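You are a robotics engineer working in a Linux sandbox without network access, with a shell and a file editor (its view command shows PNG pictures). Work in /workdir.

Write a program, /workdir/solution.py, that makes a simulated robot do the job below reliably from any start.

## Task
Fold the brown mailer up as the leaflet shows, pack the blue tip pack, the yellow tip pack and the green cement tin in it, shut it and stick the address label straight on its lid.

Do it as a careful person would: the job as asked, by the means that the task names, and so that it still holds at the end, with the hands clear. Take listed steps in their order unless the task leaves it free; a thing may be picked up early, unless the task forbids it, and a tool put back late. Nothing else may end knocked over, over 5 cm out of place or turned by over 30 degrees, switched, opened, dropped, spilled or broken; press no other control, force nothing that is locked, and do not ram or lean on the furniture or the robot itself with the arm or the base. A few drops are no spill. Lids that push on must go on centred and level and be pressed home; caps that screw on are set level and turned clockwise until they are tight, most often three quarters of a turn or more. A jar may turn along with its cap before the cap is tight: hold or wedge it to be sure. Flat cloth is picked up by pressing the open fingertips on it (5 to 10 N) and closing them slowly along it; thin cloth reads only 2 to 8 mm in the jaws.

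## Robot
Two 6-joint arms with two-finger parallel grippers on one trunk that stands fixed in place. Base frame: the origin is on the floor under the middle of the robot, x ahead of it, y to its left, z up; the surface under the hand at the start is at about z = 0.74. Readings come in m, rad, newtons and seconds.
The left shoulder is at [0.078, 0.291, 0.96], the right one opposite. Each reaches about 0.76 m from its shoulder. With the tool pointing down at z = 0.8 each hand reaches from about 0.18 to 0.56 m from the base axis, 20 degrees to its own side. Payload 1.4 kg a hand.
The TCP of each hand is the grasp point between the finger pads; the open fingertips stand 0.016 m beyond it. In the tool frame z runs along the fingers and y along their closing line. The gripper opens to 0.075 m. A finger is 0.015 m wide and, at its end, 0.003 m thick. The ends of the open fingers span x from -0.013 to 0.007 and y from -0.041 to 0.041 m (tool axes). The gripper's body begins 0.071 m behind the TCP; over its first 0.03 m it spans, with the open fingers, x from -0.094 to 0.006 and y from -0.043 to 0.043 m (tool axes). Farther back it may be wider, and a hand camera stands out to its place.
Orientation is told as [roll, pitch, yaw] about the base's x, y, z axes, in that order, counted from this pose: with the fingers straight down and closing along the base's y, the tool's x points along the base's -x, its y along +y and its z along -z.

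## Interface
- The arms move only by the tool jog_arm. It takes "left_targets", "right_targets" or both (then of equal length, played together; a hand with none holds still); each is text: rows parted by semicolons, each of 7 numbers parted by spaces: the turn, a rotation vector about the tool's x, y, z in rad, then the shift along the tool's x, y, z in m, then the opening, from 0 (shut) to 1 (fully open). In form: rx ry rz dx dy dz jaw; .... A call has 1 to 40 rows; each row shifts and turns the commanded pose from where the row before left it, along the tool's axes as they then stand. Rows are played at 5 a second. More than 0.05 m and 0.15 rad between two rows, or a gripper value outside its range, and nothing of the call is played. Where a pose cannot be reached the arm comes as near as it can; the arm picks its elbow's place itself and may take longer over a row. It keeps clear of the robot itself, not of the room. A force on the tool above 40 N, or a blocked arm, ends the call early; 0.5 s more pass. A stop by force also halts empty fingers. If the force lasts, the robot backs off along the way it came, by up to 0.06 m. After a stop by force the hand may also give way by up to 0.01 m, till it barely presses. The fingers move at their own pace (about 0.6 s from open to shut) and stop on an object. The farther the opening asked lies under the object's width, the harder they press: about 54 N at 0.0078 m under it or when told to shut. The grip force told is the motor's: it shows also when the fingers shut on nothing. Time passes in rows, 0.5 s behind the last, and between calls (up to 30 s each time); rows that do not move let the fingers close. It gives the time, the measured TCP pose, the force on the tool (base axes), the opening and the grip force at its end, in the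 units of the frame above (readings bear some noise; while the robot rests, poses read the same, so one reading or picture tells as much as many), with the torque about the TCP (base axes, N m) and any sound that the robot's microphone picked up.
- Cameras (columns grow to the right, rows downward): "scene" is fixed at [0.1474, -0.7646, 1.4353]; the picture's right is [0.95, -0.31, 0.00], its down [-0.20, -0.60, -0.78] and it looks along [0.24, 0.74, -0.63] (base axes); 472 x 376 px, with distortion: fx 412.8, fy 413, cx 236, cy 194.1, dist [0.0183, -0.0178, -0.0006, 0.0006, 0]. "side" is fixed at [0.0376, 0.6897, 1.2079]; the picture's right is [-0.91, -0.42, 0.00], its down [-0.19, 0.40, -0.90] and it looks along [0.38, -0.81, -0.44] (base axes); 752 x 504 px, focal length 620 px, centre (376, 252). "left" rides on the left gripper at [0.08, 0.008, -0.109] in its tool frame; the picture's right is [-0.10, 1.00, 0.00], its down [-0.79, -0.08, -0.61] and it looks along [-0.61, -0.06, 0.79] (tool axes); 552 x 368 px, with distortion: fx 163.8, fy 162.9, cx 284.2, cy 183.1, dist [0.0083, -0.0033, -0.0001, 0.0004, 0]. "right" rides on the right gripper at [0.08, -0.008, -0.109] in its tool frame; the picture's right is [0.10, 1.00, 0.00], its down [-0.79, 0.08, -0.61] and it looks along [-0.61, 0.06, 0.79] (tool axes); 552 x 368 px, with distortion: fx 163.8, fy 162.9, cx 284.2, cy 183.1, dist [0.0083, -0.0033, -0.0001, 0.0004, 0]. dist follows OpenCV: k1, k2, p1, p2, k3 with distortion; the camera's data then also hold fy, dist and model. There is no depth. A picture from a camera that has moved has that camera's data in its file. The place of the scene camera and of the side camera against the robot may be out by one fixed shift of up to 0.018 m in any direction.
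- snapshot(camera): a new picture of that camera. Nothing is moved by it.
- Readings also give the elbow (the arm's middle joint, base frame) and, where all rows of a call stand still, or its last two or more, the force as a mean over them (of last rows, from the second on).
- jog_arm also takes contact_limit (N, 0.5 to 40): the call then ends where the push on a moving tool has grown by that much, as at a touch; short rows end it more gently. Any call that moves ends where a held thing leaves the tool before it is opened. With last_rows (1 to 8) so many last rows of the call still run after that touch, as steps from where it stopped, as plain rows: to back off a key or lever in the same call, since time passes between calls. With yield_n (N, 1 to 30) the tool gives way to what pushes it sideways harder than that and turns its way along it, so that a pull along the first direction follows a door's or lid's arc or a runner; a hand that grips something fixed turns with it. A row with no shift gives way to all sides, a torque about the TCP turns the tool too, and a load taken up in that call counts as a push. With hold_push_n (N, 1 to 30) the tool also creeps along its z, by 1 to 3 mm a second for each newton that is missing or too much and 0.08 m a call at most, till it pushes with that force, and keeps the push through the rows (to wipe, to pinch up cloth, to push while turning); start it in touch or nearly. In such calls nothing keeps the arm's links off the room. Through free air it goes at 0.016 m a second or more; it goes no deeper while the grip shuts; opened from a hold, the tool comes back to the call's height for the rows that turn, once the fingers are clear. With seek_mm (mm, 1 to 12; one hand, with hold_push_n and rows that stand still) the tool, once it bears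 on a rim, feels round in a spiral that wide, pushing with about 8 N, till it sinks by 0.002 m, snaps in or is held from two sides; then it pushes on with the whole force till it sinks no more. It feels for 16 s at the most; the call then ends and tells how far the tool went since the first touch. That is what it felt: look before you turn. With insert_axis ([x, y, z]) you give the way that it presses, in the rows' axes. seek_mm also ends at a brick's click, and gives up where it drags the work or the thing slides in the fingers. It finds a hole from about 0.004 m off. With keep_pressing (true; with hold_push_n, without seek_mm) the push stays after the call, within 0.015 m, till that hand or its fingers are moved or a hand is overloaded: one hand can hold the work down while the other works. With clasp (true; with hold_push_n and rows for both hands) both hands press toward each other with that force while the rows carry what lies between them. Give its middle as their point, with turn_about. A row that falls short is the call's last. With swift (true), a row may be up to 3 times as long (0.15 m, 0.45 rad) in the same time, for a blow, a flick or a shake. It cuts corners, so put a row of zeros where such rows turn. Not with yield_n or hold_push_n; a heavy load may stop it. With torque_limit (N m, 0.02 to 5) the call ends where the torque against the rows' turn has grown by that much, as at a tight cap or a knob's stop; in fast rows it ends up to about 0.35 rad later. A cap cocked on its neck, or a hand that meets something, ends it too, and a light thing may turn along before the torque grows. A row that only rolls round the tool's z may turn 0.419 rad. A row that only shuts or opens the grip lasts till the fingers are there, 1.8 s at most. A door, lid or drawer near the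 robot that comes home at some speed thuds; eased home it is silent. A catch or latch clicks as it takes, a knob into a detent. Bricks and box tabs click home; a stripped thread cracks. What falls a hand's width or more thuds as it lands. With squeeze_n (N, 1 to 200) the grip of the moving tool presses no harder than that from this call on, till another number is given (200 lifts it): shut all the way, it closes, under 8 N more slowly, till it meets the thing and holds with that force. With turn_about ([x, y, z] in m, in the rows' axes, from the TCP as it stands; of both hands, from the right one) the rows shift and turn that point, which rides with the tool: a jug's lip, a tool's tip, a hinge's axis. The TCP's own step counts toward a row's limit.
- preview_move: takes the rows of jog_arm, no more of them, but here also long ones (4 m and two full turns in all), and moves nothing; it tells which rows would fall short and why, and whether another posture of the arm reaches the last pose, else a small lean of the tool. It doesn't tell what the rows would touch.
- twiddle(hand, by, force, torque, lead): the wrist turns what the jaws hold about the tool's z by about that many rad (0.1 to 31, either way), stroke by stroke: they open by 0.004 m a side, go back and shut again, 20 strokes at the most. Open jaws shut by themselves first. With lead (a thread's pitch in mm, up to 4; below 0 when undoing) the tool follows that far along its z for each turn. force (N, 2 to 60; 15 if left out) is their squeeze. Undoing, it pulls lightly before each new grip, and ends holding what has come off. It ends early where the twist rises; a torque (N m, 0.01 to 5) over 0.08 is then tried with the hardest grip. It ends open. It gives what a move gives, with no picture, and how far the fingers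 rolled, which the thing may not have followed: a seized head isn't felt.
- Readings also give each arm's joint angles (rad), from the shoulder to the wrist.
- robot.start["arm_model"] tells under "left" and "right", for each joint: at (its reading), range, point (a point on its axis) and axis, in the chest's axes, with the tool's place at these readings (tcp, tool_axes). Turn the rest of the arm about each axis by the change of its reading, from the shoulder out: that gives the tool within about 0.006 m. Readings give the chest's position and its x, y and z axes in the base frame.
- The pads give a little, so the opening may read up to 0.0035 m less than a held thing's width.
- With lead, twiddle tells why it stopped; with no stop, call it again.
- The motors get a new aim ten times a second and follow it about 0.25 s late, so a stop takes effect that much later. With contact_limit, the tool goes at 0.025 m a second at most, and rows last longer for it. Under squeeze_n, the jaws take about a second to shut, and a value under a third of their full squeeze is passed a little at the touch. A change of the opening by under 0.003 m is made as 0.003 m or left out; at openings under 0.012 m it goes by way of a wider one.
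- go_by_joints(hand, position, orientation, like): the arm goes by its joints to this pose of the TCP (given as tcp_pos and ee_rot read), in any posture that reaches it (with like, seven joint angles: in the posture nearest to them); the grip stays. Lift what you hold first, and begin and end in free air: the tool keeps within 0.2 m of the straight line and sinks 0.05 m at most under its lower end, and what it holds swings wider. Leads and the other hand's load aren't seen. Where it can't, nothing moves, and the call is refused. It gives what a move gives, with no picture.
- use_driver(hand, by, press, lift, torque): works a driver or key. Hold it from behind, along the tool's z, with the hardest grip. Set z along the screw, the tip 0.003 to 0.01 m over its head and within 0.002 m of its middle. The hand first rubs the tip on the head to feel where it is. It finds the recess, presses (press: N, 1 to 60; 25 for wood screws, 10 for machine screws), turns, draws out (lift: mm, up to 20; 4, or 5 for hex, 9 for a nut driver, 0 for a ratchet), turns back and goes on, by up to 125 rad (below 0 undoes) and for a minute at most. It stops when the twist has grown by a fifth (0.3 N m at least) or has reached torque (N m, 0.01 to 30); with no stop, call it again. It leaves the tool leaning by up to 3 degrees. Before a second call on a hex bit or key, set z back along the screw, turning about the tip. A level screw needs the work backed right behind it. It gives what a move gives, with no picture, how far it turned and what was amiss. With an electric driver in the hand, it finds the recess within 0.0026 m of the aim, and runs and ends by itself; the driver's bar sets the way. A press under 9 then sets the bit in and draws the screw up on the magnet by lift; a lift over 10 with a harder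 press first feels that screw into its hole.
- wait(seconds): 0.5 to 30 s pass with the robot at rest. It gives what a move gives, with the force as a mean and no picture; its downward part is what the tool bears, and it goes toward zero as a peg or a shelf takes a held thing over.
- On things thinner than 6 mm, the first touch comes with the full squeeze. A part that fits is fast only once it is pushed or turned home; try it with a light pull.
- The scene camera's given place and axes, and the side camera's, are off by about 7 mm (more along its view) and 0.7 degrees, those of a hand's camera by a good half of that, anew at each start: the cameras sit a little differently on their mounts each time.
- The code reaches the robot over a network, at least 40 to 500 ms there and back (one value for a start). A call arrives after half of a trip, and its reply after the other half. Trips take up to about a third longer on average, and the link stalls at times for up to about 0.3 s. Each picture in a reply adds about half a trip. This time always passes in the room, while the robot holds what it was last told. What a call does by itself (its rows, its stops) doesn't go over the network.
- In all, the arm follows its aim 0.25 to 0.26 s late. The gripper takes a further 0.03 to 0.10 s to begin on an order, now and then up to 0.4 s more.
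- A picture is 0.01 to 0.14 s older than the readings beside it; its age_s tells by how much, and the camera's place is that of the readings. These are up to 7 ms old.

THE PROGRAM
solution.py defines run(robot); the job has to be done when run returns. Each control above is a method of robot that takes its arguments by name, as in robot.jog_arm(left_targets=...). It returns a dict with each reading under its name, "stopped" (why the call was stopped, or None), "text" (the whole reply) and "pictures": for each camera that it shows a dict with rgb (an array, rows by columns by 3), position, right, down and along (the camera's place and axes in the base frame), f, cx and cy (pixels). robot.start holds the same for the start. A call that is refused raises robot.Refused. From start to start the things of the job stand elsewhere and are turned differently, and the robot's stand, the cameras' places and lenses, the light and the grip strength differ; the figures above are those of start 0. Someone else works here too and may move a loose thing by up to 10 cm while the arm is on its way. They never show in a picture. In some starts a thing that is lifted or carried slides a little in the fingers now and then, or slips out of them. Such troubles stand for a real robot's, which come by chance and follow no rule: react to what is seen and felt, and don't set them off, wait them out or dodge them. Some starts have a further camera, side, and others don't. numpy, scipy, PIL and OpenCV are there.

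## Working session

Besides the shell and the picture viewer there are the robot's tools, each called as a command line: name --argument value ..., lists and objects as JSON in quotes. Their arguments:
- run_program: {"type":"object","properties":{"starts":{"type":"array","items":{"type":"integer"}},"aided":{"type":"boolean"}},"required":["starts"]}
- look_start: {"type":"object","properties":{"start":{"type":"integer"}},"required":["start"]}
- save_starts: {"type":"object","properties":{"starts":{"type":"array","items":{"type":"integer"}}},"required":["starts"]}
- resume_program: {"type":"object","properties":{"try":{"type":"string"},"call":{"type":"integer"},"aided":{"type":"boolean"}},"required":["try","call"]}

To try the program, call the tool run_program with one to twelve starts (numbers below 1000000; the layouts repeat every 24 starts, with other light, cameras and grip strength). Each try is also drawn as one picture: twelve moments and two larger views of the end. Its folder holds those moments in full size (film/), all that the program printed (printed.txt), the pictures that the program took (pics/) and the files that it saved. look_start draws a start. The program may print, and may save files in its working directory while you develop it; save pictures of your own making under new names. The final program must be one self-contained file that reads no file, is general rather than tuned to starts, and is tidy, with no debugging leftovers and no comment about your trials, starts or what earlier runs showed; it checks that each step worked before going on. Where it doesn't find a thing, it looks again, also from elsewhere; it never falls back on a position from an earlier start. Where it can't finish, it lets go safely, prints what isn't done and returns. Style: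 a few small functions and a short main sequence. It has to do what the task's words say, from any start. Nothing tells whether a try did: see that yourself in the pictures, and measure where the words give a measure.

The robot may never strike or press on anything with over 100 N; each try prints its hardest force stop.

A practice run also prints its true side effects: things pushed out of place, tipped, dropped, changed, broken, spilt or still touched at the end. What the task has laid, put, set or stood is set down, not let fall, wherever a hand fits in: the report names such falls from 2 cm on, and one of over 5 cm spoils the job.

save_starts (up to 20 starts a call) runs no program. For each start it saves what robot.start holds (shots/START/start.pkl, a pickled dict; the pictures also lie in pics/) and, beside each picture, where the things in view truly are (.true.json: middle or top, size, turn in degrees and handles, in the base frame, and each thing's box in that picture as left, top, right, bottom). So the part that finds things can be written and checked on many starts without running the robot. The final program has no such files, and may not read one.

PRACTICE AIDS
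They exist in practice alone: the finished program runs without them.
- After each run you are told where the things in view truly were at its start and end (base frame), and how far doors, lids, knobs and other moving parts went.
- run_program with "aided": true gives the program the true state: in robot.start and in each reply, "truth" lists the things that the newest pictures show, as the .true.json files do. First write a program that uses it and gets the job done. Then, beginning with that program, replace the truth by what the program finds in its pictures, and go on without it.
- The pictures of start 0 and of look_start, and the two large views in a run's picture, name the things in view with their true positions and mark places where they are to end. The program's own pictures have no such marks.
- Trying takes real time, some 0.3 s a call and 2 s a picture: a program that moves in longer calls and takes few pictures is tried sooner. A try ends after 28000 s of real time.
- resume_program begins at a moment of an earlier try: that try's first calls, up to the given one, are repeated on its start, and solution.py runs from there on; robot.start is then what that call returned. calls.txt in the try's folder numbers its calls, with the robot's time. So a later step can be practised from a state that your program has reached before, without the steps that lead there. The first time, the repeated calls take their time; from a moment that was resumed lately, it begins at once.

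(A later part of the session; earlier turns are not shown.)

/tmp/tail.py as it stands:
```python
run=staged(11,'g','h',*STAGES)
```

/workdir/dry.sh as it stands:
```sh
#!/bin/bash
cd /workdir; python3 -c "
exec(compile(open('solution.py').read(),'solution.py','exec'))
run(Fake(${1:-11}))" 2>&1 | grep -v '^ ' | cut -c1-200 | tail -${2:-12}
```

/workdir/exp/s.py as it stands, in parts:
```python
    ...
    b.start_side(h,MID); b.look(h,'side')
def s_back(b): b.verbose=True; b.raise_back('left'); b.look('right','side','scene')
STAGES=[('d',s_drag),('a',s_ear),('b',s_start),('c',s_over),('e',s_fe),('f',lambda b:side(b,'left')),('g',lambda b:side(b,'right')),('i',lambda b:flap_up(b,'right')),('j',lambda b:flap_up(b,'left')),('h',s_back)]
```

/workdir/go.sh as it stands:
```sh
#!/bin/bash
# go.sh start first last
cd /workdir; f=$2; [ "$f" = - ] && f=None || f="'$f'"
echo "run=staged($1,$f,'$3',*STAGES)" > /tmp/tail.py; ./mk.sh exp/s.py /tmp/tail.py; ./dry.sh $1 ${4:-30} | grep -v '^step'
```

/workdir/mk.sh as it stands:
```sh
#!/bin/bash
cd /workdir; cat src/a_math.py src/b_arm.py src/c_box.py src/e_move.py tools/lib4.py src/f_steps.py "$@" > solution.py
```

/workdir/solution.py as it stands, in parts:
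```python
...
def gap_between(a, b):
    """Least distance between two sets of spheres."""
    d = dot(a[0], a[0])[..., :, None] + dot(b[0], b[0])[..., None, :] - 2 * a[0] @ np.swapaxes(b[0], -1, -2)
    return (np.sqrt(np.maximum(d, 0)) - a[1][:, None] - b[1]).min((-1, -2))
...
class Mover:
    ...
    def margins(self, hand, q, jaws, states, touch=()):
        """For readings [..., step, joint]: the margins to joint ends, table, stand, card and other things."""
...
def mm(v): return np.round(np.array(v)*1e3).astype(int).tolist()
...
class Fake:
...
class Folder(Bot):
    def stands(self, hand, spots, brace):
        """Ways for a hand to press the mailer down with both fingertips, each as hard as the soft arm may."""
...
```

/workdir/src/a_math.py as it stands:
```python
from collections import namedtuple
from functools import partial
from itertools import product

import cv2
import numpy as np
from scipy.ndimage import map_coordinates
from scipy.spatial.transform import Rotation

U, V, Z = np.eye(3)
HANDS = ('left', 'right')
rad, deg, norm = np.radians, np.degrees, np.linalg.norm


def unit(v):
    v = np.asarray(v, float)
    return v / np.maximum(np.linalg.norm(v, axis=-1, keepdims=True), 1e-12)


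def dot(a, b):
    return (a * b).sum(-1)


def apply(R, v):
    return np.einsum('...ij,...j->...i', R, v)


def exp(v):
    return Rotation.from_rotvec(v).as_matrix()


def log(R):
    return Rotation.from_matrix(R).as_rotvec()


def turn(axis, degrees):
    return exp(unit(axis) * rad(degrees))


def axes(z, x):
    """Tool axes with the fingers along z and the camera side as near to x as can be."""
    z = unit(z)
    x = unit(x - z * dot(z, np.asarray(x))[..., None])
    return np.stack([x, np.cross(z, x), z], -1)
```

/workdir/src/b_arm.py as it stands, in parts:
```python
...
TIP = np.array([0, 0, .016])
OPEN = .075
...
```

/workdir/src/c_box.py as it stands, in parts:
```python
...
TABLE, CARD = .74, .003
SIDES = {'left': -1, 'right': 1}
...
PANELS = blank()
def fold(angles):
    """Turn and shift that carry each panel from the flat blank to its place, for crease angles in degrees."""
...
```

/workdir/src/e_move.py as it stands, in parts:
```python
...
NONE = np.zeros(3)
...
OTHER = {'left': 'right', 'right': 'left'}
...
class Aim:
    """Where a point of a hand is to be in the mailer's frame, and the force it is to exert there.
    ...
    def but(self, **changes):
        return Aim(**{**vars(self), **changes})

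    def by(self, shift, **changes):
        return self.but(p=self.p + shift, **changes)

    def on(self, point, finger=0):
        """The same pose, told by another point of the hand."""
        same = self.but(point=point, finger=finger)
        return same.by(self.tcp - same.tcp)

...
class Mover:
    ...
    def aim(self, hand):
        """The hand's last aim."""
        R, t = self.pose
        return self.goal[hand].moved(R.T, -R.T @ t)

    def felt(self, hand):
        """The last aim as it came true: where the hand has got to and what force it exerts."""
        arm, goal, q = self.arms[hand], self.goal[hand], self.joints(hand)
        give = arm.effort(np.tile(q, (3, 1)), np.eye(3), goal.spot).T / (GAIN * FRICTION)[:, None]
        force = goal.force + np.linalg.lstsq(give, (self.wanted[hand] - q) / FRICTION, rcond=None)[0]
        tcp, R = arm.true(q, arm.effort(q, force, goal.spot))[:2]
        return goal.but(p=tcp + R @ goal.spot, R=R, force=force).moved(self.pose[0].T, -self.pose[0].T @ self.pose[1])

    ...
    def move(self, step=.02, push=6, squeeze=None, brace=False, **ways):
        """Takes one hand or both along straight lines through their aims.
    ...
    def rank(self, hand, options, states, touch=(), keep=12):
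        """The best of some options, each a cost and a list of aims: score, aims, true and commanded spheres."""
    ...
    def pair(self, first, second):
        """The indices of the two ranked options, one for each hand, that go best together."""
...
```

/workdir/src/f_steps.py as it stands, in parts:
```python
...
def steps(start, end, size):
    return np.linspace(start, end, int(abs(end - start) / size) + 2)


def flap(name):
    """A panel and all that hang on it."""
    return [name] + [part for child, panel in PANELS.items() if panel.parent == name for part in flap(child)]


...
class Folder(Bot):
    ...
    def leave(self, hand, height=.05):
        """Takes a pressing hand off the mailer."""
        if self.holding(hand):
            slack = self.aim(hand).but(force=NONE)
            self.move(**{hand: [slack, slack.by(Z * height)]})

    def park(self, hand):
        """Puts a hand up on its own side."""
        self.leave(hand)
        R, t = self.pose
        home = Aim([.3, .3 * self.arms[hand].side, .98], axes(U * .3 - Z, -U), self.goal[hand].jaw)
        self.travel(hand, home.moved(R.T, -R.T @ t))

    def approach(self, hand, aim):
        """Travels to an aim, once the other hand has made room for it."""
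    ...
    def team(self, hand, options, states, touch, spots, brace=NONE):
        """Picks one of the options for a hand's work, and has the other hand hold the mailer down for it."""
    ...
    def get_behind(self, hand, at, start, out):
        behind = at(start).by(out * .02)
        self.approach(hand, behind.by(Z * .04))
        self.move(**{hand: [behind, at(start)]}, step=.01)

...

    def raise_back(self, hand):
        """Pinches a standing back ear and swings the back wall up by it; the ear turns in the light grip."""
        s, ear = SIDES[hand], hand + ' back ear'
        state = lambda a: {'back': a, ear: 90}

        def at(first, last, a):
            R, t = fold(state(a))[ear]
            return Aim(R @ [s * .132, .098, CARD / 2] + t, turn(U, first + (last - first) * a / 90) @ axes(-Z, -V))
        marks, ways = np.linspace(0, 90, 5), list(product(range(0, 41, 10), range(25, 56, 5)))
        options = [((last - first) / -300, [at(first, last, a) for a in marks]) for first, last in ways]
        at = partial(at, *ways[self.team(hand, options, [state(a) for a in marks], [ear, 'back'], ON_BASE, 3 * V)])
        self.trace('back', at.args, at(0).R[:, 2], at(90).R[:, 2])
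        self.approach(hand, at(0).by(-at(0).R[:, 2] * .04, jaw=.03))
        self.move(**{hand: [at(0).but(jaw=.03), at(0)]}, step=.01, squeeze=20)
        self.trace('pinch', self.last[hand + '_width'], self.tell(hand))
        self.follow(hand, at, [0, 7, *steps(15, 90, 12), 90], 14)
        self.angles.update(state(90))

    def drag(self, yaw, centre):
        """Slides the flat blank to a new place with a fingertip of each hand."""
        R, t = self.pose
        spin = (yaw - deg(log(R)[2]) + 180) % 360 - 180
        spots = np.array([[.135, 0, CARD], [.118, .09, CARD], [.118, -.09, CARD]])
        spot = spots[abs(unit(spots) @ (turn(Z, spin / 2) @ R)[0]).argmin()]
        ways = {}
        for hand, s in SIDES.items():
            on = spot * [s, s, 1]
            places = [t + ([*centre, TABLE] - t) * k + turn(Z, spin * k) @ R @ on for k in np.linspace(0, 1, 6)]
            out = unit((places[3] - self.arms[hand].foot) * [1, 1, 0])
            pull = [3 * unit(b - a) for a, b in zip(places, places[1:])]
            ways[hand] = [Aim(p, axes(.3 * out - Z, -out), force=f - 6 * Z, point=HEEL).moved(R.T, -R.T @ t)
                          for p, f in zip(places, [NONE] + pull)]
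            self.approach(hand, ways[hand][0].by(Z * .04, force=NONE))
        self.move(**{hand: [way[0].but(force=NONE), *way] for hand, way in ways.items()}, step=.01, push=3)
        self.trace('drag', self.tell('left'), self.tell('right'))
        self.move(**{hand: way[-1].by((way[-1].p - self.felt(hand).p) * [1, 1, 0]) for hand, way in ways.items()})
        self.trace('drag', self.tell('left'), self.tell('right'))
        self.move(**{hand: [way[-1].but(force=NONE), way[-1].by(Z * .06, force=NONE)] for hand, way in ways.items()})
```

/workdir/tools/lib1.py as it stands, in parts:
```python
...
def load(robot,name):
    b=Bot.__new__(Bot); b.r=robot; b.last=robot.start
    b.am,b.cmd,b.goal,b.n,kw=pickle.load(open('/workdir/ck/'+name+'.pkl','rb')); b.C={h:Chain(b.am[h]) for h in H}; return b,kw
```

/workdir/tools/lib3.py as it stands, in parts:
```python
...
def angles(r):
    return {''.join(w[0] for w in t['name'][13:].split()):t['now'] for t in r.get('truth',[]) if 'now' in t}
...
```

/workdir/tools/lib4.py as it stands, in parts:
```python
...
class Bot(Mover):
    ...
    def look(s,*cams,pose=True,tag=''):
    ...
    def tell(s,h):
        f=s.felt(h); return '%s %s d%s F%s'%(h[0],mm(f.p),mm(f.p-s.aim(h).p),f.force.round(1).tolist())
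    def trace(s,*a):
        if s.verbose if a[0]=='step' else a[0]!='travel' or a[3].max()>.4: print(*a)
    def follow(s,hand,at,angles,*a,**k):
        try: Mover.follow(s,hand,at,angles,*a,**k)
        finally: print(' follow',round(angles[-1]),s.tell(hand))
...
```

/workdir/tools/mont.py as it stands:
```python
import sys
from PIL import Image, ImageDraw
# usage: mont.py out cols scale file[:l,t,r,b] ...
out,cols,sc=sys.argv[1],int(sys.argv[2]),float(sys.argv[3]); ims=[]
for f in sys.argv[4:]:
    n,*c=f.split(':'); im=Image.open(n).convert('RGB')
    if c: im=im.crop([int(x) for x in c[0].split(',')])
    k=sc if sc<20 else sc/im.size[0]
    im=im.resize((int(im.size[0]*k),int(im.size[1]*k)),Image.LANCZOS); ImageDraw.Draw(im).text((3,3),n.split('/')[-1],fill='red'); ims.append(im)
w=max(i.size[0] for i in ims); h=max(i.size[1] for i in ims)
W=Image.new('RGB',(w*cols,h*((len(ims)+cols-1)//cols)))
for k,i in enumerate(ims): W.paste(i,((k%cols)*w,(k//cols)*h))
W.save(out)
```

```bash
cd /workdir && python3 - <<'E'
import re
s=open('src/f_steps.py').read()
a=s.index('    def raise_back'); b=s.index('    def drag')
s=s[:a]+'''    def raise_back(self, hand, angle=86):
        """Pinches a standing back ear and swings the back wall up by it; the ear turns in the light grip."""
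        s, ear = SIDES[hand], hand + ' back ear'
        state = lambda a: {'back': a, ear: 90}

        def at(first, last, a):
            R, t = fold(state(a))[ear]
            point = R @ [s * .132, .1, CARD / 2] + t
            out = unit((point - PANELS['back'].hinge) * [0, 1, 1])
            force = np.cross(U, out) * np.interp(a, [0, 15, 35], [0, 6, 4]) + out * np.interp(a, [0, 15, 30, 50], [0, 4, 0, -4])
            return Aim(point, turn(U, min(first + a, last)) @ axes(-Z, -V), force=force)
        marks, ways = np.linspace(0, angle, 5), list(product(range(0, 41, 10), range(25, 56, 5)))
        options = [((last - first) / -300, [at(first, last, a) for a in marks]) for first, last in ways]
        spots = [(abs(u) * 3 + (.04 - v) * 6, (-s * u, v)) for u, v in product((0, .015, .03, .045), (.02, .03, .04))]
        at = partial(at, *ways[self.team(hand, options, [state(a) for a in marks], [ear, 'back'], spots, 3 * V)])
        self.trace('back', at.args, at(0).R[:, 2], at(90).R[:, 2])
        self.approach(hand, at(0).by(-at(0).R[:, 2] * .04, jaw=.03))
        self.move(**{hand: [at(0).but(jaw=.03), at(0)]}, step=.01, squeeze=15)
        self.trace('pinch', self.last[hand + '_width'], self.tell(hand))
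        self.follow(hand, at, [0, 7, *steps(15, angle, 12), angle], 8)
        self.angles.update(state(angle))

    def roll(self, hand):
        """Pushes a side flap up and over the ears, then squeezes its inner wall against the outer one."""
        s, parts = SIDES[hand], flap(hand + ' outer')
        bent = self.angles[parts[1]] + self.angles[parts[2]]

        def state(a):
            outer = min(a - bent, 90)
            top = np.interp(a - outer, [0, 90, 180], [0, 25, 90])
            return dict(zip(parts, (outer, top, a - outer - top)))

        def at(v, tilt, a):
            R, t = fold(state(a))[parts[2]]
            point = R @ [s * np.interp(a, [130, 180], [.235, .23]), v, -np.interp(a, [150, 200], [.003, 0])] + t
            hand_axes = turn(s * V, np.interp(a, [60, 110, 170], [35, 25, 0])) @ turn(U, tilt) @ axes(-Z, -V)
            jaw = np.interp(a, [150, 175], [0, 1]) * (.1 + np.interp(a, [200, 260], [.004, 0]) - s * point[0])
            return Aim(point, hand_axes, np.clip(jaw, 0, OPEN), finger=-s * np.sign(hand_axes[0, 1]))
        start = self.angles[parts[0]] + bent
        marks, ways = np.linspace(start, 265, 8), list(product((-.015, -.005, .005, .015), range(20, 46, 5)))
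        options = [(abs(v) * 3, [at(v, tilt, a) for a in marks]) for v, tilt in ways]
        other = OTHER[hand]
        held = self.rank(other, [(0, [self.aim(other)])], [{}])
        at = partial(at, *ways[self.pair(self.rank(hand, options, [state(a) for a in marks], parts + [hand + ' front ear', hand + ' back ear']), held)[0]])
        self.trace('roll', at.args, self.margin)
        self.get_behind(hand, at, start, s * U)
        for first, last in (start, 120), (120, 180), (180, 225), (225, 262):
            self.follow(hand, at, steps(first, last, 16)); self.look(hand, 'side', pose=False)
        self.move(**{hand: self.aim(hand).on(TIP).but(jaw=0)}, squeeze=200)
        self.trace('squeezed', self.last[hand + '_width'], self.tell(hand))
        self.angles.update(state(270))

'''+s[b:]
open('src/f_steps.py','w').write(s)
s=open('exp/s.py').read()
s=s.replace("('h',s_back)]","('h',s_back),('k',s_roll)]").replace("STAGES=","def s_roll(b): b.verbose=True; b.roll('right'); b.look('right','side','scene')\nSTAGES=")
open('exp/s.py','w').write(s)
E
./go.sh 11 j k 40
```

```text
team left [45, 20, 3] -14 [-0.1  0.7 -0.7] [0.58  0.065 0.104 0.009] [1.02  0.023 0.102 0.003] 0.021 0.039
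back (10, 40) [ 0.     0.174 -0.985] [ 0.     0.643 -0.766]
pinch 0.075 l [-95, 100, 38] d[0, 0, 0] F[0.0, 0.0, 0.0]
CK h 253
roll (-0.005, 25) (array([0.775, 0.047, 0.09 , 0.009, 7.7  ]), array([ 0.905,  0.066,  0.104, -0.004,  7.736]), np.float64(0.033), np.float64(0.029))
squeezed 0.075 r [91, -5, 24] d[0, 0, 0] F[0.0, 0.0, 0.0]
CK k 271
```

```bash
cd /workdir && cat > /tmp/t.py <<'E'
exec(open('/workdir/solution.py').read())
b=Folder(Fake(11),11,'j')
s=-1; ear='left back ear'; state=lambda a:{'back':a,ear:90}
def at(a):
    R,t=fold(state(a))[ear]; return Aim(R@[s*.132,.1,CARD/2]+t,turn(U,min(10+a,40))@axes(-Z,-V))
marks=np.linspace(0,86,5); states=[state(a) for a in marks]
w=b.rank('left',[(0,[at(a) for a in marks])],states,[ear,'back'])[0]
spots=[(0,(u,v)) for u,v in product((0,.015,.03,.045),(.01,.02,.03,.04))]
st=b.stands('right',spots,3*V)
rk=b.rank('right',st,states,keep=2000)
rows=[]
for o in rk:
    a=st[o.index][1][0]; g=min(gap_between(w.true,o.true).min(),gap_between(w.told,o.told).min())
    if g>.005 and o.margins[3]>-.002 : rows.append((min(g-.01,o.margins[3]),mm(a.p),round(a.force[2]),a.R[:,2].round(1),a.R[:,0].round(1),o.margins[:4],round(g,3)))
for r in sorted(rows,key=lambda r:-r[0])[:25]: print(*r[1:])
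print(b.angles)
E
python3 /tmp/t.py
```

```text
[30, 10, 3] -14 [-0.1  0.7 -0.7] [ 0.1 -0.7 -0.7] [1.025 0.022 0.092 0.014] 0.014
[45, 20, 3] -14 [-0.1  0.7 -0.7] [ 0.1 -0.7 -0.7] [1.02  0.023 0.102 0.003] 0.022
[15, 10, 3] -13 [-0.4  0.5 -0.7] [ 0.5 -0.6 -0.7] [0.969 0.023 0.123 0.003] 0.023
[30, 10, 3] -13 [-0.4  0.5 -0.7] [ 0.4 -0.6 -0.7] [0.924 0.023 0.12  0.002] 0.037
[45, 30, 3] -14 [-0.   0.7 -0.7] [ 0.1 -0.7 -0.7] [1.061 0.022 0.112 0.002] 0.021
[30, 20, 3] -14 [-0.1  0.7 -0.7] [ 0.1 -0.7 -0.7] [1.064 0.022 0.102 0.011] 0.011
[45, 10, 3] -14 [-0.1  0.7 -0.7] [ 0.1 -0.7 -0.7] [0.981 0.023 0.092 0.001] 0.024
[0, 10, 3] -13 [-0.4  0.5 -0.7] [ 0.5 -0.6 -0.7] [1.016 0.022 0.125 0.003] 0.011
[30, 30, 3] -14 [-0.1  0.7 -0.7] [ 0.1 -0.7 -0.7] [1.104 0.022 0.112 0.001] 0.01
[30, 20, 3] -13 [-0.4  0.5 -0.7] [ 0.4 -0.6 -0.7] [ 0.962  0.023  0.129 -0.001] 0.036
[15, 10, 3] -14 [-0.1  0.7 -0.7] [ 0.1 -0.7 -0.7] [1.071 0.022 0.093 0.016] 0.005
{'right front ear': 82.6, 'right outer': 38.7, 'right top': 5.5, 'right inner': 18.7, 'front': 72.1, 'right back ear': 91.5, 'back': -0.0, 'left front ear': 82.0, 'right wing': 0.0, 'left outer': 40.8, 'left top': 3.4, 'left inner': 19.3, 'left back ear': 92.5, 'left wing': 0.0, 'lid': 0.2}
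```

```bash
cd /workdir && python3 - <<'E'
s=open('src/f_steps.py').read()
a=s.index('    def raise_back'); b=s.index('    def roll')
s=s[:a]+'''    def raise_back(self, hand, angle=86):
        """Pinches a standing back ear and swings the back wall up by it; the ear turns in the light grip."""
        s, ear = SIDES[hand], hand + ' back ear'
        state = lambda a: {'back': a, ear: 90}

        def at(a):
            R, t = fold(state(a))[ear]
            point = R @ [s * .132, .1, CARD / 2] + t
            out = unit((point - PANELS['back'].hinge) * [0, 1, 1])
            along, away = np.interp(a, [0, 15, 35], [0, 6, 4]), np.interp(a, [0, 15, 30, 55, 90], [0, 4, 0, -9, -4])
            return Aim(point, turn(U, np.interp(a, [0, 20, 55, 80], [-5, 15, 20, 42])) @ axes(-Z, -V),
                       force=np.cross(U, out) * along + out * away)
        marks = np.linspace(0, 55, 4)
        spots = [(u * 3 + (.04 - v) * 6, (-s * u, v)) for u, v in product((0, .015, .03), (.01, .02, .03))]
        self.team(hand, [(0, [at(a) for a in marks])], [state(a) for a in marks], [ear, 'back'], spots, 3 * V)
        self.approach(hand, at(0).by(-at(0).R[:, 2] * .04, jaw=.03))
        self.move(**{hand: [at(0).but(jaw=.03), at(0)]}, step=.01, squeeze=15)
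        self.trace('pinch', self.last[hand + '_width'], self.tell(hand))
        self.follow(hand, at, [0, 7, 15, 25, 35, 45, 55], 8); self.look('side', pose=False)
        self.angles.update(state(55))
        self.park(OTHER[hand])
        self.follow(hand, at, [55, 65, 75, angle, angle], 8)
        self.angles.update(state(angle))

'''+s[b:]
open('src/f_steps.py','w').write(s)
E
./go.sh 11 j k 40
```

```text
FAILED the left hand cannot reach
```

```bash
cd /workdir && sed -i 's/\[0, 20, 55, 80\], \[-5, 15, 20, 42\]/[0, 15, 55, 80], [5, 18, 22, 42]/' src/f_steps.py && ./go.sh 11 j k 40
```

```text
team left [15, 10, 3] -23 [-0.4  0.2 -0.9] [0.311 0.065 0.154 0.035] [1.253 0.025 0.189 0.009] 0.027 0.038
pinch 0.075 l [-95, 99, 39] d[0, -1, 0] F[0.0, 0.0, 0.0]
CK h 256
roll (-0.005, 25) (array([0.775, 0.047, 0.09 , 0.009, 7.7  ]), array([ 0.871,  0.065,  0.103, -0.004,  7.736]), np.float64(0.035), np.float64(0.03))
squeezed 0.075 r [91, -5, 24] d[0, 0, 0] F[0.0, 0.0, 0.0]
CK k 273
```

resume_program --try "runs/063_start11" --call 239 --aided true

```text
start 11: the program ran to its end; ended at 497 s after 37 calls; force stops 0; side effects: parcel left back ear is still touched; parcel right roll is still touched; parcel right inner is still touched; picture: runs/064_start11/film.png
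truly, at the start (base frame, m): brown mailer middle [0.421, -0.001, 0.741], turned -98.0 degrees; blue tip pack middle [0.369, 0.274, 0.749], turned -116.0 degrees; brown mailer inside top [0.425, -0.001, 0.743], turned -98.0 degrees; yellow tip pack middle [0.551, 0.285, 0.749], turned 166.0 degrees; green cement tin middle [0.632, 0.184, 0.748], turned 66.0 degrees; address label middle [0.54, -0.367, 0.815], turned -99.0 degrees; brown mailer right front ear middle [0.313, -0.107, 0.741], turned to -0.0 degrees (shut 90.0, open 0.0); brown mailer right outer wall middle [0.402, -0.135, 0.741], turned to -0.0 degrees (shut 90.0, open 0.0); brown mailer right wall top middle [0.396, -0.174, 0.741], turned to 0.0 degrees (shut 90.0, open 0.0); brown mailer right inner wall middle [0.391, -0.213, 0.741], turned to 0.0 degrees (shut 90.0, open 0.0); brown mailer front wall middle [0.329, 0.012, 0.741], turned to -0.0 degrees (shut 90.0, open 0.0); brown mailer right back ear middle [0.495, -0.133, 0.741], turned to 0.0 degrees (shut 90.0, open 0.0); brown mailer back wall middle [0.513, -0.014, 0.741], turned to -0.0 degrees (shut 90.0, open 0.0); brown mailer left front ear middle [0.347, 0.131, 0.741], turned to -0.0 degrees (shut 90.0, open 0.0); brown mailer right lid wing middle [0.587, -0.139, 0.741], turned to 0.0 degrees (shut 90.0, open 0.0); brown mailer left outer wall middle [0.439, 0.133, 0.741], turned to -0.0 degrees (shut 90.0, open 0.0)
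truly, at the end (base frame, m): brown mailer middle [0.391, 0.005, 0.741], turned -90.0 degrees; blue tip pack middle [0.362, 0.277, 0.749], turned -122.0 degrees; brown mailer inside top [0.395, 0.005, 0.743], turned -90.0 degrees; yellow tip pack middle [0.551, 0.285, 0.749], turned 166.0 degrees; green cement tin middle [0.632, 0.184, 0.748], turned 66.0 degrees; address label middle [0.54, -0.367, 0.815], turned -99.0 degrees; brown mailer right inner wall middle [0.391, -0.075, 0.816], turned to 88.8 degrees (shut 90.0, open 0.0); brown mailer left back ear middle [0.457, 0.1, 0.784], turned to 90.5 degrees (shut 90.0, open 0.0); brown mailer right wall top middle [0.391, -0.111, 0.816], turned to 21.0 degrees (shut 90.0, open 0.0); brown mailer right outer wall middle [0.391, -0.102, 0.777], turned to 75.7 degrees (shut 90.0, open 0.0); brown mailer right front ear middle [0.347, -0.092, 0.783], turned to 84.0 degrees (shut 90.0, open 0.0); brown mailer left outer wall middle [0.392, 0.132, 0.765], turned to 39.1 degrees (shut 90.0, open 0.0); brown mailer left wall top middle [0.392, 0.163, 0.79], turned to 3.4 degrees (shut 90.0, open 0.0); brown mailer right back ear middle [0.456, -0.089, 0.784], turned to 91.5 degrees (shut 90.0, open 0.0); brown mailer left front ear middle [0.348, 0.104, 0.783], turned to 81.9 degrees (shut 90.0, open 0.0); brown mailer left inner wall middle [0.392, 0.182, 0.824], turned to 19.4 degrees (shut 90.0, open 0.0)
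truly, parts that move: brown mailer right front ear turns from 90 (shut) to 0 (open) degrees: -0 at the start, -0 to 89.3 on the way, 84 at the end; brown mailer right outer wall turns from 90 (shut) to 0 (open) degrees: -0 at the start, -0 to 89.5 on the way, 75.7 at the end; brown mailer right wall top turns from 90 (shut) to 0 (open) degrees: 0 at the start, 0 to 21 on the way, 21 at the end; brown mailer right inner wall turns from 90 (shut) to 0 (open) degrees: 0 at the start, -1.3 to 88.8 on the way, 88.8 at the end; brown mailer front wall turns from 90 (shut) to 0 (open) degrees: -0 at the start, -0 to 73.6 on the way, 71.7 at the end; brown mailer right back ear turns from 90 (shut) to 0 (open) degrees: 0 at the start, 0 to 91.5 on the way, 91.5 at the end; brown mailer back wall turns from 90 (shut) to 0 (open) degrees: -0 at the start, -0 to 43.7 on the way, 42.3 at the end; brown mailer left front ear turns from 90 (shut) to 0 (open) degrees: -0 at the start, -0 to 89 on the way, 81.9 at the end
team left [15, 10, 3] -23 [-0.4  0.2 -0.9] [0.311 0.065 0.154 0.035] [1.253 0.025 0.189 0.009] 0.027 0.038
pinch 0.0027 l [-95, 98, 35] d[0, -2, -4] F[-0.0, 0.4, 0.6]
step 7 l [-94, 93, 40] d[1, -2, -4] F[0.0, -0.5, 3.9]
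step 15 l [-93, 87, 44] d[2, -2, -4] F[-0.1, -2.6, 7.9]
step 25 l [-93, 80, 47] d[2, 0, -6] F[-0.6, -5.0, 6.1]
step 35 l [-93, 72, 51] d[2, 1, -6] F[-0.8, -7.0, 3.3]
step 45 l [-93, 64, 52] d[2, 3, -6] F[-0.9, -8.8, -0.5]
step 55 l [-92, 54, 53] d[3, 3, -5] F[-1.0, -9.1, -5.0]
 follow 55 l [-92, 54, 53] d[3, 3, -5] F[-1.0, -9.1, -5.0]
 b=43.7 lbe=89.8 ([0.421, 0.002, 0.741], -90.0, 0)
step 65 l [-96, 29, 51] d[-1, -12, -6] F[0.0, -0.1, -8.5]
step 75 l [-97, 32, 50] d[-2, 0, -3] F[0.2, -0.6, -5.3]
step 86 l [-96, 29, 50] d[-1, 6, 3] F[0.4, -1.6, -4.0]
step 86 l [-96, 27, 49] d[-1, 5, 1] F[0.5, -2.2, -4.0]
 follow 86 l [-96, 27, 49] d[-1, 5, 1] F[0.5, -2.2, -4.0]
 lo=39.1 ([0.392, 0.005, 0.741], -90.0, 0)
CK h 260
roll (-0.005, 20) (array([0.776, 0.049, 0.072, 0.011, 7.698]), array([ 0.871,  0.065,  0.103, -0.005,  7.736]), np.float64(0.028), np.float64(0.026))
step 77 r [164, -5, 119] d[1, 0, -1] F[-0.5, 0.4, -0.6]
step 91 r [132, -4, 131] d[1, 1, -1] F[-0.1, -0.2, 0.4]
step 106 r [100, -5, 136] d[2, 0, 0] F[-0.6, 0.1, -0.7]
step 120 r [74, -4, 132] d[2, 1, -1] F[-0.5, -0.2, -0.6]
 follow 120 r [74, -4, 132] d[2, 1, -1] F[-0.5, -0.2, -0.6]
 rfe=86.2 ri=34.3 rt=11.9 ([0.392, 0.005, 0.742], -90.0, 0)
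step 135 r [61, -5, 125] d[1, 0, 1] F[-0.2, 0.1, -0.5]
step 150 r [50, -5, 114] d[-1, 0, 2] F[0.1, -0.0, -0.8]
step 165 r [42, -4, 102] d[-3, 1, 4] F[0.3, 0.4, -2.0]
step 180 r [42, -2, 85] d[-1, 3, 2] F[0.5, -0.2, -2.1]
 follow 180 r [42, -2, 85] d[-1, 3, 2] F[0.5, -0.2, -2.1]
 rfe=87.8 ri=73.7 ro=85.5 rt=20.7 ([0.392, 0.005, 0.741], -90.0, 0)
step 195 r [41, -2, 83] d[-2, 3, 15] F[-2.1, 1.7, -6.7]
step 210 r [61, -1, 77] d[13, 4, 22] F[-5.1, 3.6, -18.8]
 follow 225 r [61, -1, 77] d[13, 4, 22] F[-5.1, 3.6, -18.8]
FAILED the card is jammed
```

```bash
cd /workdir
python3 - <<'E'
s=open('src/f_steps.py').read()
s=s.replace("point = R @ [s * .132, .1, CARD / 2] + t","point = R @ [s * .135, .102, CARD / 2] + t")
s=s.replace("np.interp(a, [0, 15, 35], [0, 6, 4]), np.interp(a, [0, 15, 30, 55, 90], [0, 4, 0, -9, -4])","np.interp(a, [0, 15, 35], [0, 6, 4]), np.interp(a, [0, 15, 30, 50, 66, 90], [0, 4, 0, -2, -8, -4])")
s=s.replace("np.interp(a, [0, 15, 55, 80], [5, 18, 22, 42])","np.interp(a, [0, 15, 66, 86], [5, 20, 22, 42])")
s=s.replace("marks = np.linspace(0, 55, 4)","marks = np.linspace(0, 66, 4)")
s=s.replace("step=.01, squeeze=15)","step=.01, squeeze=10)")
s=s.replace("""[0, 7, 15, 25, 35, 45, 55], 8); self.look('side', pose=False)
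        self.angles.update(state(55))""","""[0, 7, 15, 25, 35, 45, 55, 66, 66], 8); self.look('side', pose=False)
        self.angles.update(state(66))""")
s=s.replace("[55, 65, 75, angle, angle]","[66, 75, angle, angle]")
s=s.replace("""            point = R @ [s * np.interp(a, [130, 180], [.235, .23]), v, -np.interp(a, [150, 200], [.003, 0])] + t
            hand_axes = turn(s * V, np.interp(a, [60, 110, 170], [35, 25, 0])) @ turn(U, tilt) @ axes(-Z, -V)
            jaw = np.interp(a, [150, 175], [0, 1]) * (.1 + np.interp(a, [200, 260], [.004, 0]) - s * point[0])
""","""            point = R @ [s * np.interp(a, [120, 165], [.235, .227]), v, -np.interp(a, [150, 200], [.003, 0])] + t
            lean = np.interp(a, [60, 110, 190, 245], [35, 25, 20, 0])
            hand_axes = turn(s * V, lean) @ turn(U, tilt) @ axes(-Z, -V)
            jaw = np.interp(a, [120, 150], [0, 1]) * (np.interp(a, [170, 195, 260], [.12, .104, .1]) - s * point[0]) / np.cos(rad(lean))
""")
open('src/f_steps.py','w').write(s)
s=open('exp/s.py').read()
s=s.replace("b.raise_back('left'); b.look('right','side','scene')","b.raise_back('left'); b.look('right','side'); b.verbose=False")
s=s.replace("b.verbose=True; b.roll","b.verbose=False; b.roll")
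open('exp/s.py','w').write(s)
E
./go.sh 11 j k 40
```

```text
team left [30, 10, 3] -14 [-0.1  0.7 -0.7] [0.27  0.068 0.142 0.021] [1.025 0.022 0.092 0.014] 0.035 0.033
pinch 0.075 l [-95, 101, 42] d[0, -1, 0] F[0.0, 0.0, 0.0]
CK h 257
roll (-0.005, 25) (array([0.775, 0.05 , 0.09 , 0.012, 7.7  ]), array([ 0.863,  0.067,  0.1  , -0.004,  7.735]), np.float64(0.055), np.float64(0.057))
squeezed 0.075 r [92, -5, 27] d[0, 0, 0] F[0.0, 0.0, 0.0]
CK k 274
```

```bash
cd /workdir && python3 - <<'E'
s=open('src/f_steps.py').read()
a=s.index('    def raise_back'); b=s.index('    def roll')
s=s[:a]+'''    def raise_back(self, hand, angle=86):
        """Pinches a standing back ear and swings the back wall up by it; the ear turns in the light grip."""
        s, ear = SIDES[hand], hand + ' back ear'
        state = lambda a: {'back': a, ear: 90}

        def at(a):
            R, t = fold(state(a))[ear]
            point = R @ [s * .135, .102, CARD / 2] + t
            out = unit((point - PANELS['back'].hinge) * [0, 1, 1])
            along, away = np.interp(a, [0, 15, 35], [0, 6, 4]), np.interp(a, [0, 15, 30, 50], [0, 4, 0, -4])
            return Aim(point, turn(U, np.interp(a, [0, 15, 45, 66], [5, 20, 22, 42])) @ axes(-Z, -V),
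                       force=np.cross(U, out) * along + out * away)

        def hold(first, last, spots):
            marks = np.linspace(first, last, 4)
            self.team(hand, [(0, [at(a) for a in marks])], [state(a) for a in marks], [ear, 'back'], spots, 3 * V)
        hold(0, 45, [(u * 3 + (.04 - v) * 6, (-s * u, v)) for u, v in product((0, .015, .03), (.01, .02, .03))])
        self.approach(hand, at(0).by(-at(0).R[:, 2] * .04, jaw=.03))
        self.move(**{hand: [at(0).but(jaw=.03), at(0)]}, step=.01, squeeze=10)
        self.trace('pinch', self.last[hand + '_width'], self.tell(hand))
        self.follow(hand, at, [0, 7, 15, 25, 35, 45], 8); self.look('side', pose=False)
        self.move(**{hand: self.felt(hand).but(force=-7 * Z)}, brace=True)
        self.angles.update(state(45))
        hold(45, angle, [(u * 3, (-s * u, v)) for u, v in product((0, .015, .03, .045), (-.02, -.005, .01))])
        self.follow(hand, at, [45, 55, 65, 75, angle, angle], 8)
        self.move(**{hand: self.felt(hand).but(force=-4 * Z)}, brace=True)
        self.angles.update(state(angle))
        self.leave(OTHER[hand])

'''+s[b:]
open('src/f_steps.py','w').write(s)
E
./go.sh 11 j k 40
```

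```text
team left [30, 10, 3] -25 [-0.4 -0.3 -0.9] [0.27  0.068 0.163 0.038] [0.363 0.025 0.199 0.014] 0.031 0.037
pinch 0.075 l [-95, 101, 42] d[0, -1, 0] F[0.0, 0.0, 0.0]
team left [30, -20, 3] -20 [-0.3  0.4 -0.9] [0.863 0.067 0.1   0.009] [1.104 0.026 0.106 0.004] 0.021 0.04
CK h 260
roll (-0.005, 25) (array([0.775, 0.05 , 0.09 , 0.012, 7.7  ]), array([ 0.863,  0.068,  0.1  , -0.004,  7.734]), np.float64(0.055), np.float64(0.053))
squeezed 0.075 r [92, -5, 27] d[0, 0, 0] F[0.0, 0.0, 0.0]
CK k 277
```

resume_program --try "runs/063_start11" --call 239 --aided true

```text
start 11: the program ran to its end; ended at 516 s after 52 calls; force stops 0; side effects: parcel left back ear is still touched; parcel right side is still touched; parcel right inner is still touched; picture: runs/065_start11/film.png
truly, at the start (base frame, m): brown mailer middle [0.421, -0.001, 0.741], turned -98.0 degrees; blue tip pack middle [0.369, 0.274, 0.749], turned -116.0 degrees; brown mailer inside top [0.425, -0.001, 0.743], turned -98.0 degrees; yellow tip pack middle [0.551, 0.285, 0.749], turned 166.0 degrees; green cement tin middle [0.632, 0.184, 0.748], turned 66.0 degrees; address label middle [0.54, -0.367, 0.815], turned -99.0 degrees; brown mailer right front ear middle [0.313, -0.107, 0.741], turned to -0.0 degrees (shut 90.0, open 0.0); brown mailer right outer wall middle [0.402, -0.135, 0.741], turned to -0.0 degrees (shut 90.0, open 0.0); brown mailer right wall top middle [0.396, -0.174, 0.741], turned to 0.0 degrees (shut 90.0, open 0.0); brown mailer right inner wall middle [0.391, -0.213, 0.741], turned to 0.0 degrees (shut 90.0, open 0.0); brown mailer front wall middle [0.329, 0.012, 0.741], turned to -0.0 degrees (shut 90.0, open 0.0); brown mailer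 right back ear middle [0.495, -0.133, 0.741], turned to 0.0 degrees (shut 90.0, open 0.0); brown mailer back wall middle [0.513, -0.014, 0.741], turned to -0.0 degrees (shut 90.0, open 0.0); brown mailer left front ear middle [0.347, 0.131, 0.741], turned to -0.0 degrees (shut 90.0, open 0.0); brown mailer right lid wing middle [0.587, -0.139, 0.741], turned to 0.0 degrees (shut 90.0, open 0.0); brown mailer left outer wall middle [0.439, 0.133, 0.741], turned to -0.0 degrees (shut 90.0, open 0.0)
truly, at the end (base frame, m): brown mailer middle [0.419, 0.004, 0.741], turned -89.0 degrees; blue tip pack middle [0.362, 0.277, 0.749], turned -122.0 degrees; brown mailer inside top [0.423, 0.004, 0.743], turned -89.0 degrees; yellow tip pack middle [0.551, 0.285, 0.749], turned 166.0 degrees; green cement tin middle [0.632, 0.184, 0.748], turned 66.0 degrees; address label middle [0.54, -0.367, 0.815], turned -99.0 degrees; brown mailer right inner wall middle [0.421, -0.078, 0.786], turned to 119.2 degrees (shut 90.0, open 0.0); brown mailer right outer wall middle [0.421, -0.095, 0.778], turned to 90.0 degrees (shut 90.0, open 0.0); brown mailer right wall top middle [0.421, -0.092, 0.817], turned to 41.9 degrees (shut 90.0, open 0.0); brown mailer left back ear middle [0.457, 0.099, 0.781], turned to 89.6 degrees (shut 90.0, open 0.0); brown mailer right front ear middle [0.378, -0.092, 0.783], turned to 89.5 degrees (shut 90.0, open 0.0); brown mailer left outer wall middle [0.417, 0.13, 0.765], turned to 40.3 degrees (shut 90.0, open 0.0); brown mailer right back ear middle [0.46, -0.091, 0.781], turned to 89.9 degrees (shut 90.0, open 0.0); brown mailer left front ear middle [0.374, 0.101, 0.783], turned to 81.9 degrees (shut 90.0, open 0.0); brown mailer left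 wall top middle [0.417, 0.16, 0.791], turned to 3.4 degrees (shut 90.0, open 0.0); brown mailer left inner wall middle [0.416, 0.179, 0.825], turned to 19.4 degrees (shut 90.0, open 0.0)
truly, parts that move: brown mailer right front ear turns from 90 (shut) to 0 (open) degrees: -0 at the start, -0 to 92 on the way, 89.5 at the end; brown mailer right outer wall turns from 90 (shut) to 0 (open) degrees: -0 at the start, -0 to 90.6 on the way, 90 at the end; brown mailer right wall top turns from 90 (shut) to 0 (open) degrees: 0 at the start, 0 to 41.9 on the way, 41.9 at the end; brown mailer right inner wall turns from 90 (shut) to 0 (open) degrees: 0 at the start, 0 to 121.1 on the way, 119.2 at the end; brown mailer front wall turns from 90 (shut) to 0 (open) degrees: -0 at the start, -0 to 72.1 on the way, 72.1 at the end; brown mailer right back ear turns from 90 (shut) to 0 (open) degrees: 0 at the start, 0 to 91.5 on the way, 89.9 at the end; brown mailer back wall turns from 90 (shut) to 0 (open) degrees: -0 at the start, -0 to 76.7 on the way, 76.6 at the end; brown mailer left front ear turns from 90 (shut) to 0 (open) degrees: -0 at the start, -0 to 82 on the way, 81.9 at the end
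team left [30, 10, 3] -25 [-0.4 -0.3 -0.9] [0.27  0.068 0.163 0.038] [0.363 0.025 0.199 0.014] 0.031 0.037
pinch 0.0027 l [-94, 100, 35] d[1, -2, -7] F[-0.0, 0.3, 1.3]
step 7 l [-97, 86, 34] d[-2, -11, -13] F[0.0, -0.3, 6.2]
step 15 l [-94, 86, 46] d[1, -4, -6] F[-0.0, -3.1, 9.7]
step 25 l [-95, 75, 51] d[0, -6, -6] F[-0.2, -5.3, 6.7]
step 35 l [-94, 68, 53] d[1, -3, -8] F[-0.5, -6.6, 4.3]
step 45 l [-94, 56, 54] d[1, -5, -8] F[-0.8, -7.6, 1.7]
 follow 45 l [-94, 56, 54] d[1, -5, -8] F[-0.8, -7.6, 1.7]
 b=40.7 lbe=89.7 ([0.42, 0.003, 0.741], -90.0, 0)
team left [30, -20, 3] -20 [-0.3  0.4 -0.9] [0.863 0.067 0.1   0.009] [1.104 0.026 0.106 0.004] 0.021 0.04
step 55 l [-94, 51, 54] d[1, 1, -8] F[-0.4, -5.6, -0.5]
step 65 l [-95, 39, 54] d[0, 0, -6] F[-0.8, -6.9, 0.1]
step 75 l [-95, 28, 50] d[0, -2, -6] F[-0.9, -7.0, -0.6]
step 86 l [-94, 19, 45] d[1, -1, -5] F[-0.8, -6.1, -1.6]
step 86 l [-95, 18, 44] d[0, -1, -6] F[-0.7, -5.8, -1.7]
 follow 86 l [-95, 18, 44] d[0, -1, -6] F[-0.7, -5.8, -1.7]
 b=76.7 ([0.419, 0.003, 0.741], -89.0, 0)
CK h 263
roll (-0.005, 20) (array([0.921, 0.052, 0.1  , 0.013, 7.702]), array([ 0.865,  0.062,  0.099, -0.005,  7.737]), np.float64(0.061), np.float64(0.051))
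 follow 120 r [74, -5, 132] d[1, 0, -1] F[-0.6, 0.1, -1.1]
 rfe=86.2 ri=34.9 rt=12 
 follow 180 r [47, -7, 81] d[1, -2, -3] F[0.2, 0.1, -1.9]
 rfe=88.9 ri=74.2 ro=88.4 rt=20.8 
 follow 225 r [60, -4, 43] d[3, 1, -1] F[0.6, 0.4, -2.5]
 rbe=89.6 ri=120.1 rt=17.6 
 follow 262 r [80, -3, 38] d[-3, 2, 12] F[0.6, 3.0, -8.8]
 ro=90.1 rt=38.3 ([0.419, 0.004, 0.741], -89.0, 0)
squeezed 0.0209 r [91, -3, 39] d[-1, 2, 12] F[0.6, 2.9, -8.8]
 rt=41.7 
CK k 291
```

```bash
cd /workdir && ls runs/065_start11/pics | tail -8; python3 -c "
import pickle,glob
for f in sorted(glob.glob('runs/065_start11/views/*.pkl'))[-3:]:
    d=pickle.load(open(f,'rb')); print(f,d['cam'])
d=pickle.load(open(sorted(glob.glob('runs/065_start11/views/*.pkl'))[-3],'rb'))
for t in d['truth']: print(t)
" | cut -c1-330
```

```text
341_side.json
341_side.png
343_right.json
343_right.png
344_side.json
344_side.png
345_scene.json
345_scene.png
runs/065_start11/views/289.pkl right
runs/065_start11/views/290.pkl side
runs/065_start11/views/291.pkl scene
{'name': 'brown mailer', 'centre': [0.419, 0.004, 0.741], 'size': [0.196, 0.113, 0.003], 'yaw': -89.0, 'tilt': 0, 'foot_top_z': [0.74, 0.743]}
{'name': 'blue tip pack', 'centre': [0.362, 0.277, 0.749], 'size': [0.085, 0.05, 0.018], 'yaw': -122.0, 'tilt': 0, 'foot_top_z': [0.74, 0.758]}
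{'name': 'brown mailer inside', 'top': [0.423, 0.004, 0.743], 'size': [0.152, 0.086], 'yaw': -89.0}
{'name': 'yellow tip pack', 'centre': [0.551, 0.285, 0.749], 'size': [0.085, 0.05, 0.018], 'yaw': 166.0, 'tilt': 0, 'foot_top_z': [0.74, 0.758]}
{'name': 'green cement tin', 'centre': [0.632, 0.184, 0.748], 'size': [0.056, 0.056, 0.017], 'yaw': 66.0, 'tilt': 0, 'foot_top_z': [0.74, 0.757]}
{'name': 'address label', 'centre': [0.54, -0.367, 0.815], 'size': [0.076, 0.114, 0.0], 'yaw': -99.0, 'tilt': 0, 'foot_top_z': [0.814, 0.816]}
{'name': 'brown mailer right inner wall', 'centre': [0.421, -0.078, 0.786], 'handles': [[0.421, -0.069, 0.759]], 'moves': 'turns', 'axis': [-1.0, -0.02, 0.0], 'pivot': [0.421, -0.09, 0.82], 'now': 119.5, 'shut_open': [90.0, 0.0]}
{'name': 'brown mailer right outer wall', 'centre': [0.421, -0.095, 0.778], 'moves': 'turns', 'axis': [-1.0, -0.02, 0.0], 'pivot': [0.421, -0.095, 0.741], 'now': 90.0, 'shut_open': [90.0, 0.0]}
{'name': 'brown mailer right wall top', 'centre': [0.421, -0.092, 0.817], 'moves': 'turns', 'axis': [-1.0, -0.02, 0.0], 'pivot': [0.421, -0.095, 0.815], 'now': 41.2, 'shut_open': [90.0, 0.0]}
{'name': 'brown mailer left back ear', 'centre': [0.457, 0.099, 0.781], 'handles': [[0.438, 0.099, 0.782]], 'moves': 'turns', 'axis': [0.22, 0.0, 0.97], 'pivot': [0.482, 0.1, 0.778], 'now': 89.7, 'shut_open': [90.0, 0.0]}
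{'name': 'brown mailer right front ear', 'centre': [0.378, -0.092, 0.783], 'handles': [[0.397, -0.092, 0.785]], 'moves': 'turns', 'axis': [-0.31, -0.01, 0.95], 'pivot': [0.353, -0.092, 0.777], 'now': 89.5, 'shut_open': [90.0, 0.0]}
{'name': 'brown mailer left outer wall', 'centre': [0.417, 0.13, 0.765], 'moves': 'turns', 'axis': [1.0, 0.02, 0.0], 'pivot': [0.418, 0.102, 0.741], 'now': 40.3, 'shut_open': [90.0, 0.0]}
{'name': 'brown mailer right back ear', 'centre': [0.461, -0.091, 0.781], 'handles': [[0.441, -0.091, 0.782]], 'moves': 'turns', 'axis': [-0.22, 0.0, -0.97], 'pivot': [0.486, -0.09, 0.778], 'now': 89.9, 'shut_open': [90.0, 0.0]}
{'name': 'brown mailer left front ear', 'centre': [0.374, 0.101, 0.783], 'handles': [[0.393, 0.104, 0.785]], 'moves': 'turns', 'axis': [0.31, 0.01, -0.95], 'pivot': [0.35, 0.097, 0.777], 'now': 81.9, 'shut_open': [90.0, 0.0]}
{'name': 'brown mailer left wall top', 'centre': [0.417, 0.16, 0.791], 'moves': 'turns', 'axis': [1.0, 0.02, 0.0], 'pivot': [0.417, 0.158, 0.789], 'now': 3.4, 'shut_open': [90.0, 0.0]}
{'name': 'brown mailer left inner wall', 'centre': [0.416, 0.179, 0.825], 'handles': [[0.416, 0.192, 0.851]], 'moves': 'turns', 'axis': [1.0, 0.02, 0.0], 'pivot': [0.416, 0.163, 0.793], 'now': 19.4, 'shut_open': [90.0, 0.0]}
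```

```bash
cd /workdir && python3 tools/mont.py v/m.png 2 700 $(ls runs/065_start11/pics/*side.png | tail -1):200,130,550,400 $(ls runs/065_start11/pics/*right.png | tail -1):100,30,450,300
```

```text
(no output)
```

View /workdir/v/m.png

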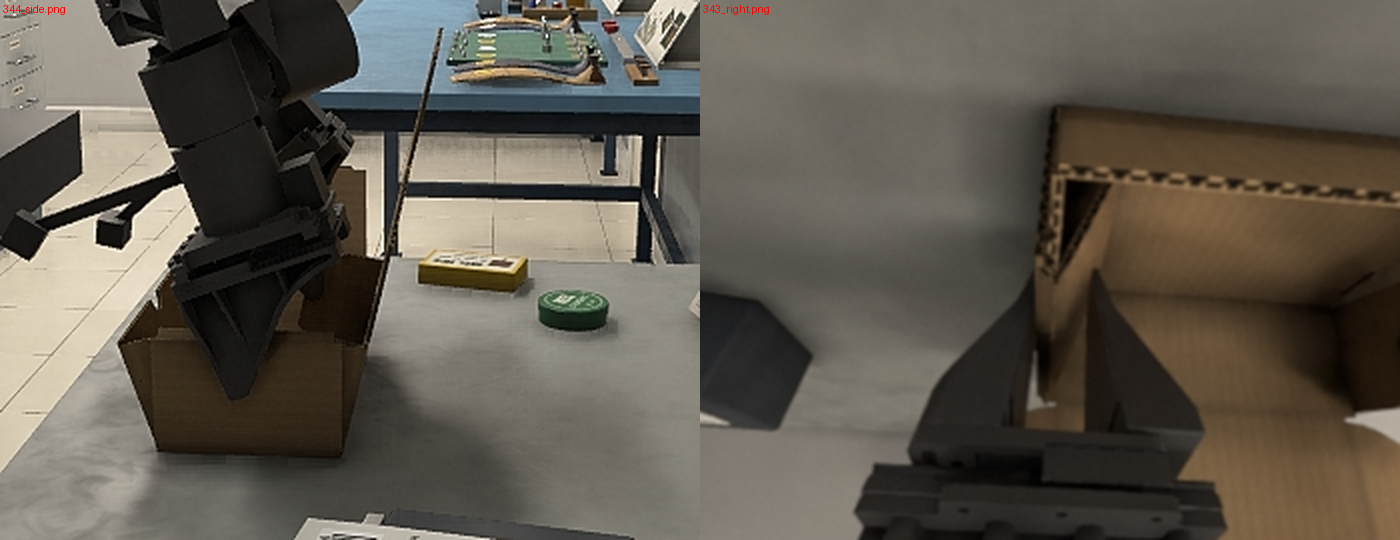

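```bash
cd /workdir
cat > exp/e32.py <<'E'
@guard
def run(robot):
    b=Folder(robot,11,'k')
    def show(t): print(t,b.last['right_width'],b.last['right_finger_force'],b.tell('right'),end=' '); b.look('right',pose=False)
    f=b.felt('right').on(TIP).but(force=NONE,jaw=0)
    b.move(right=f.but(jaw=.028)); show('open')
    b.move(right=f.but(jaw=.028).by(-Z*.012,force=-5*Z),step=.004); show('down')
    b.move(right=f.but(jaw=.028).by(-Z*.024,force=-8*Z),step=.004); show('down')
    g=b.felt('right').but(force=-20*Z)
    b.move(right=g,push=3); show('press')
    b.move(right=[g.but(jaw=0),g.but(jaw=0,force=-22*Z)],squeeze=200); show('squeeze')
    b.move(right=[g.but(jaw=0,force=-f*Z) for f in (10,22,10,22)]); show('again')
    b.look('side','left','scene',pose=False)
E
./mk.sh exp/e32.py; ./dry.sh 11 3
```

```text
open 0.075 0.1 r [93, -5, 27] d[0, 0, 0] F[0.0, 0.0, 0.0] down 0.075 0.1 r [93, -5, 15] d[0, 0, 0] F[0.0, 0.0, -5.0] down 0.075 0.1 r [93, -5, 3] d[0, 0, 0] F[0.0, 0.0, -8.0] press 0.075 0.1 r [92, -5
```

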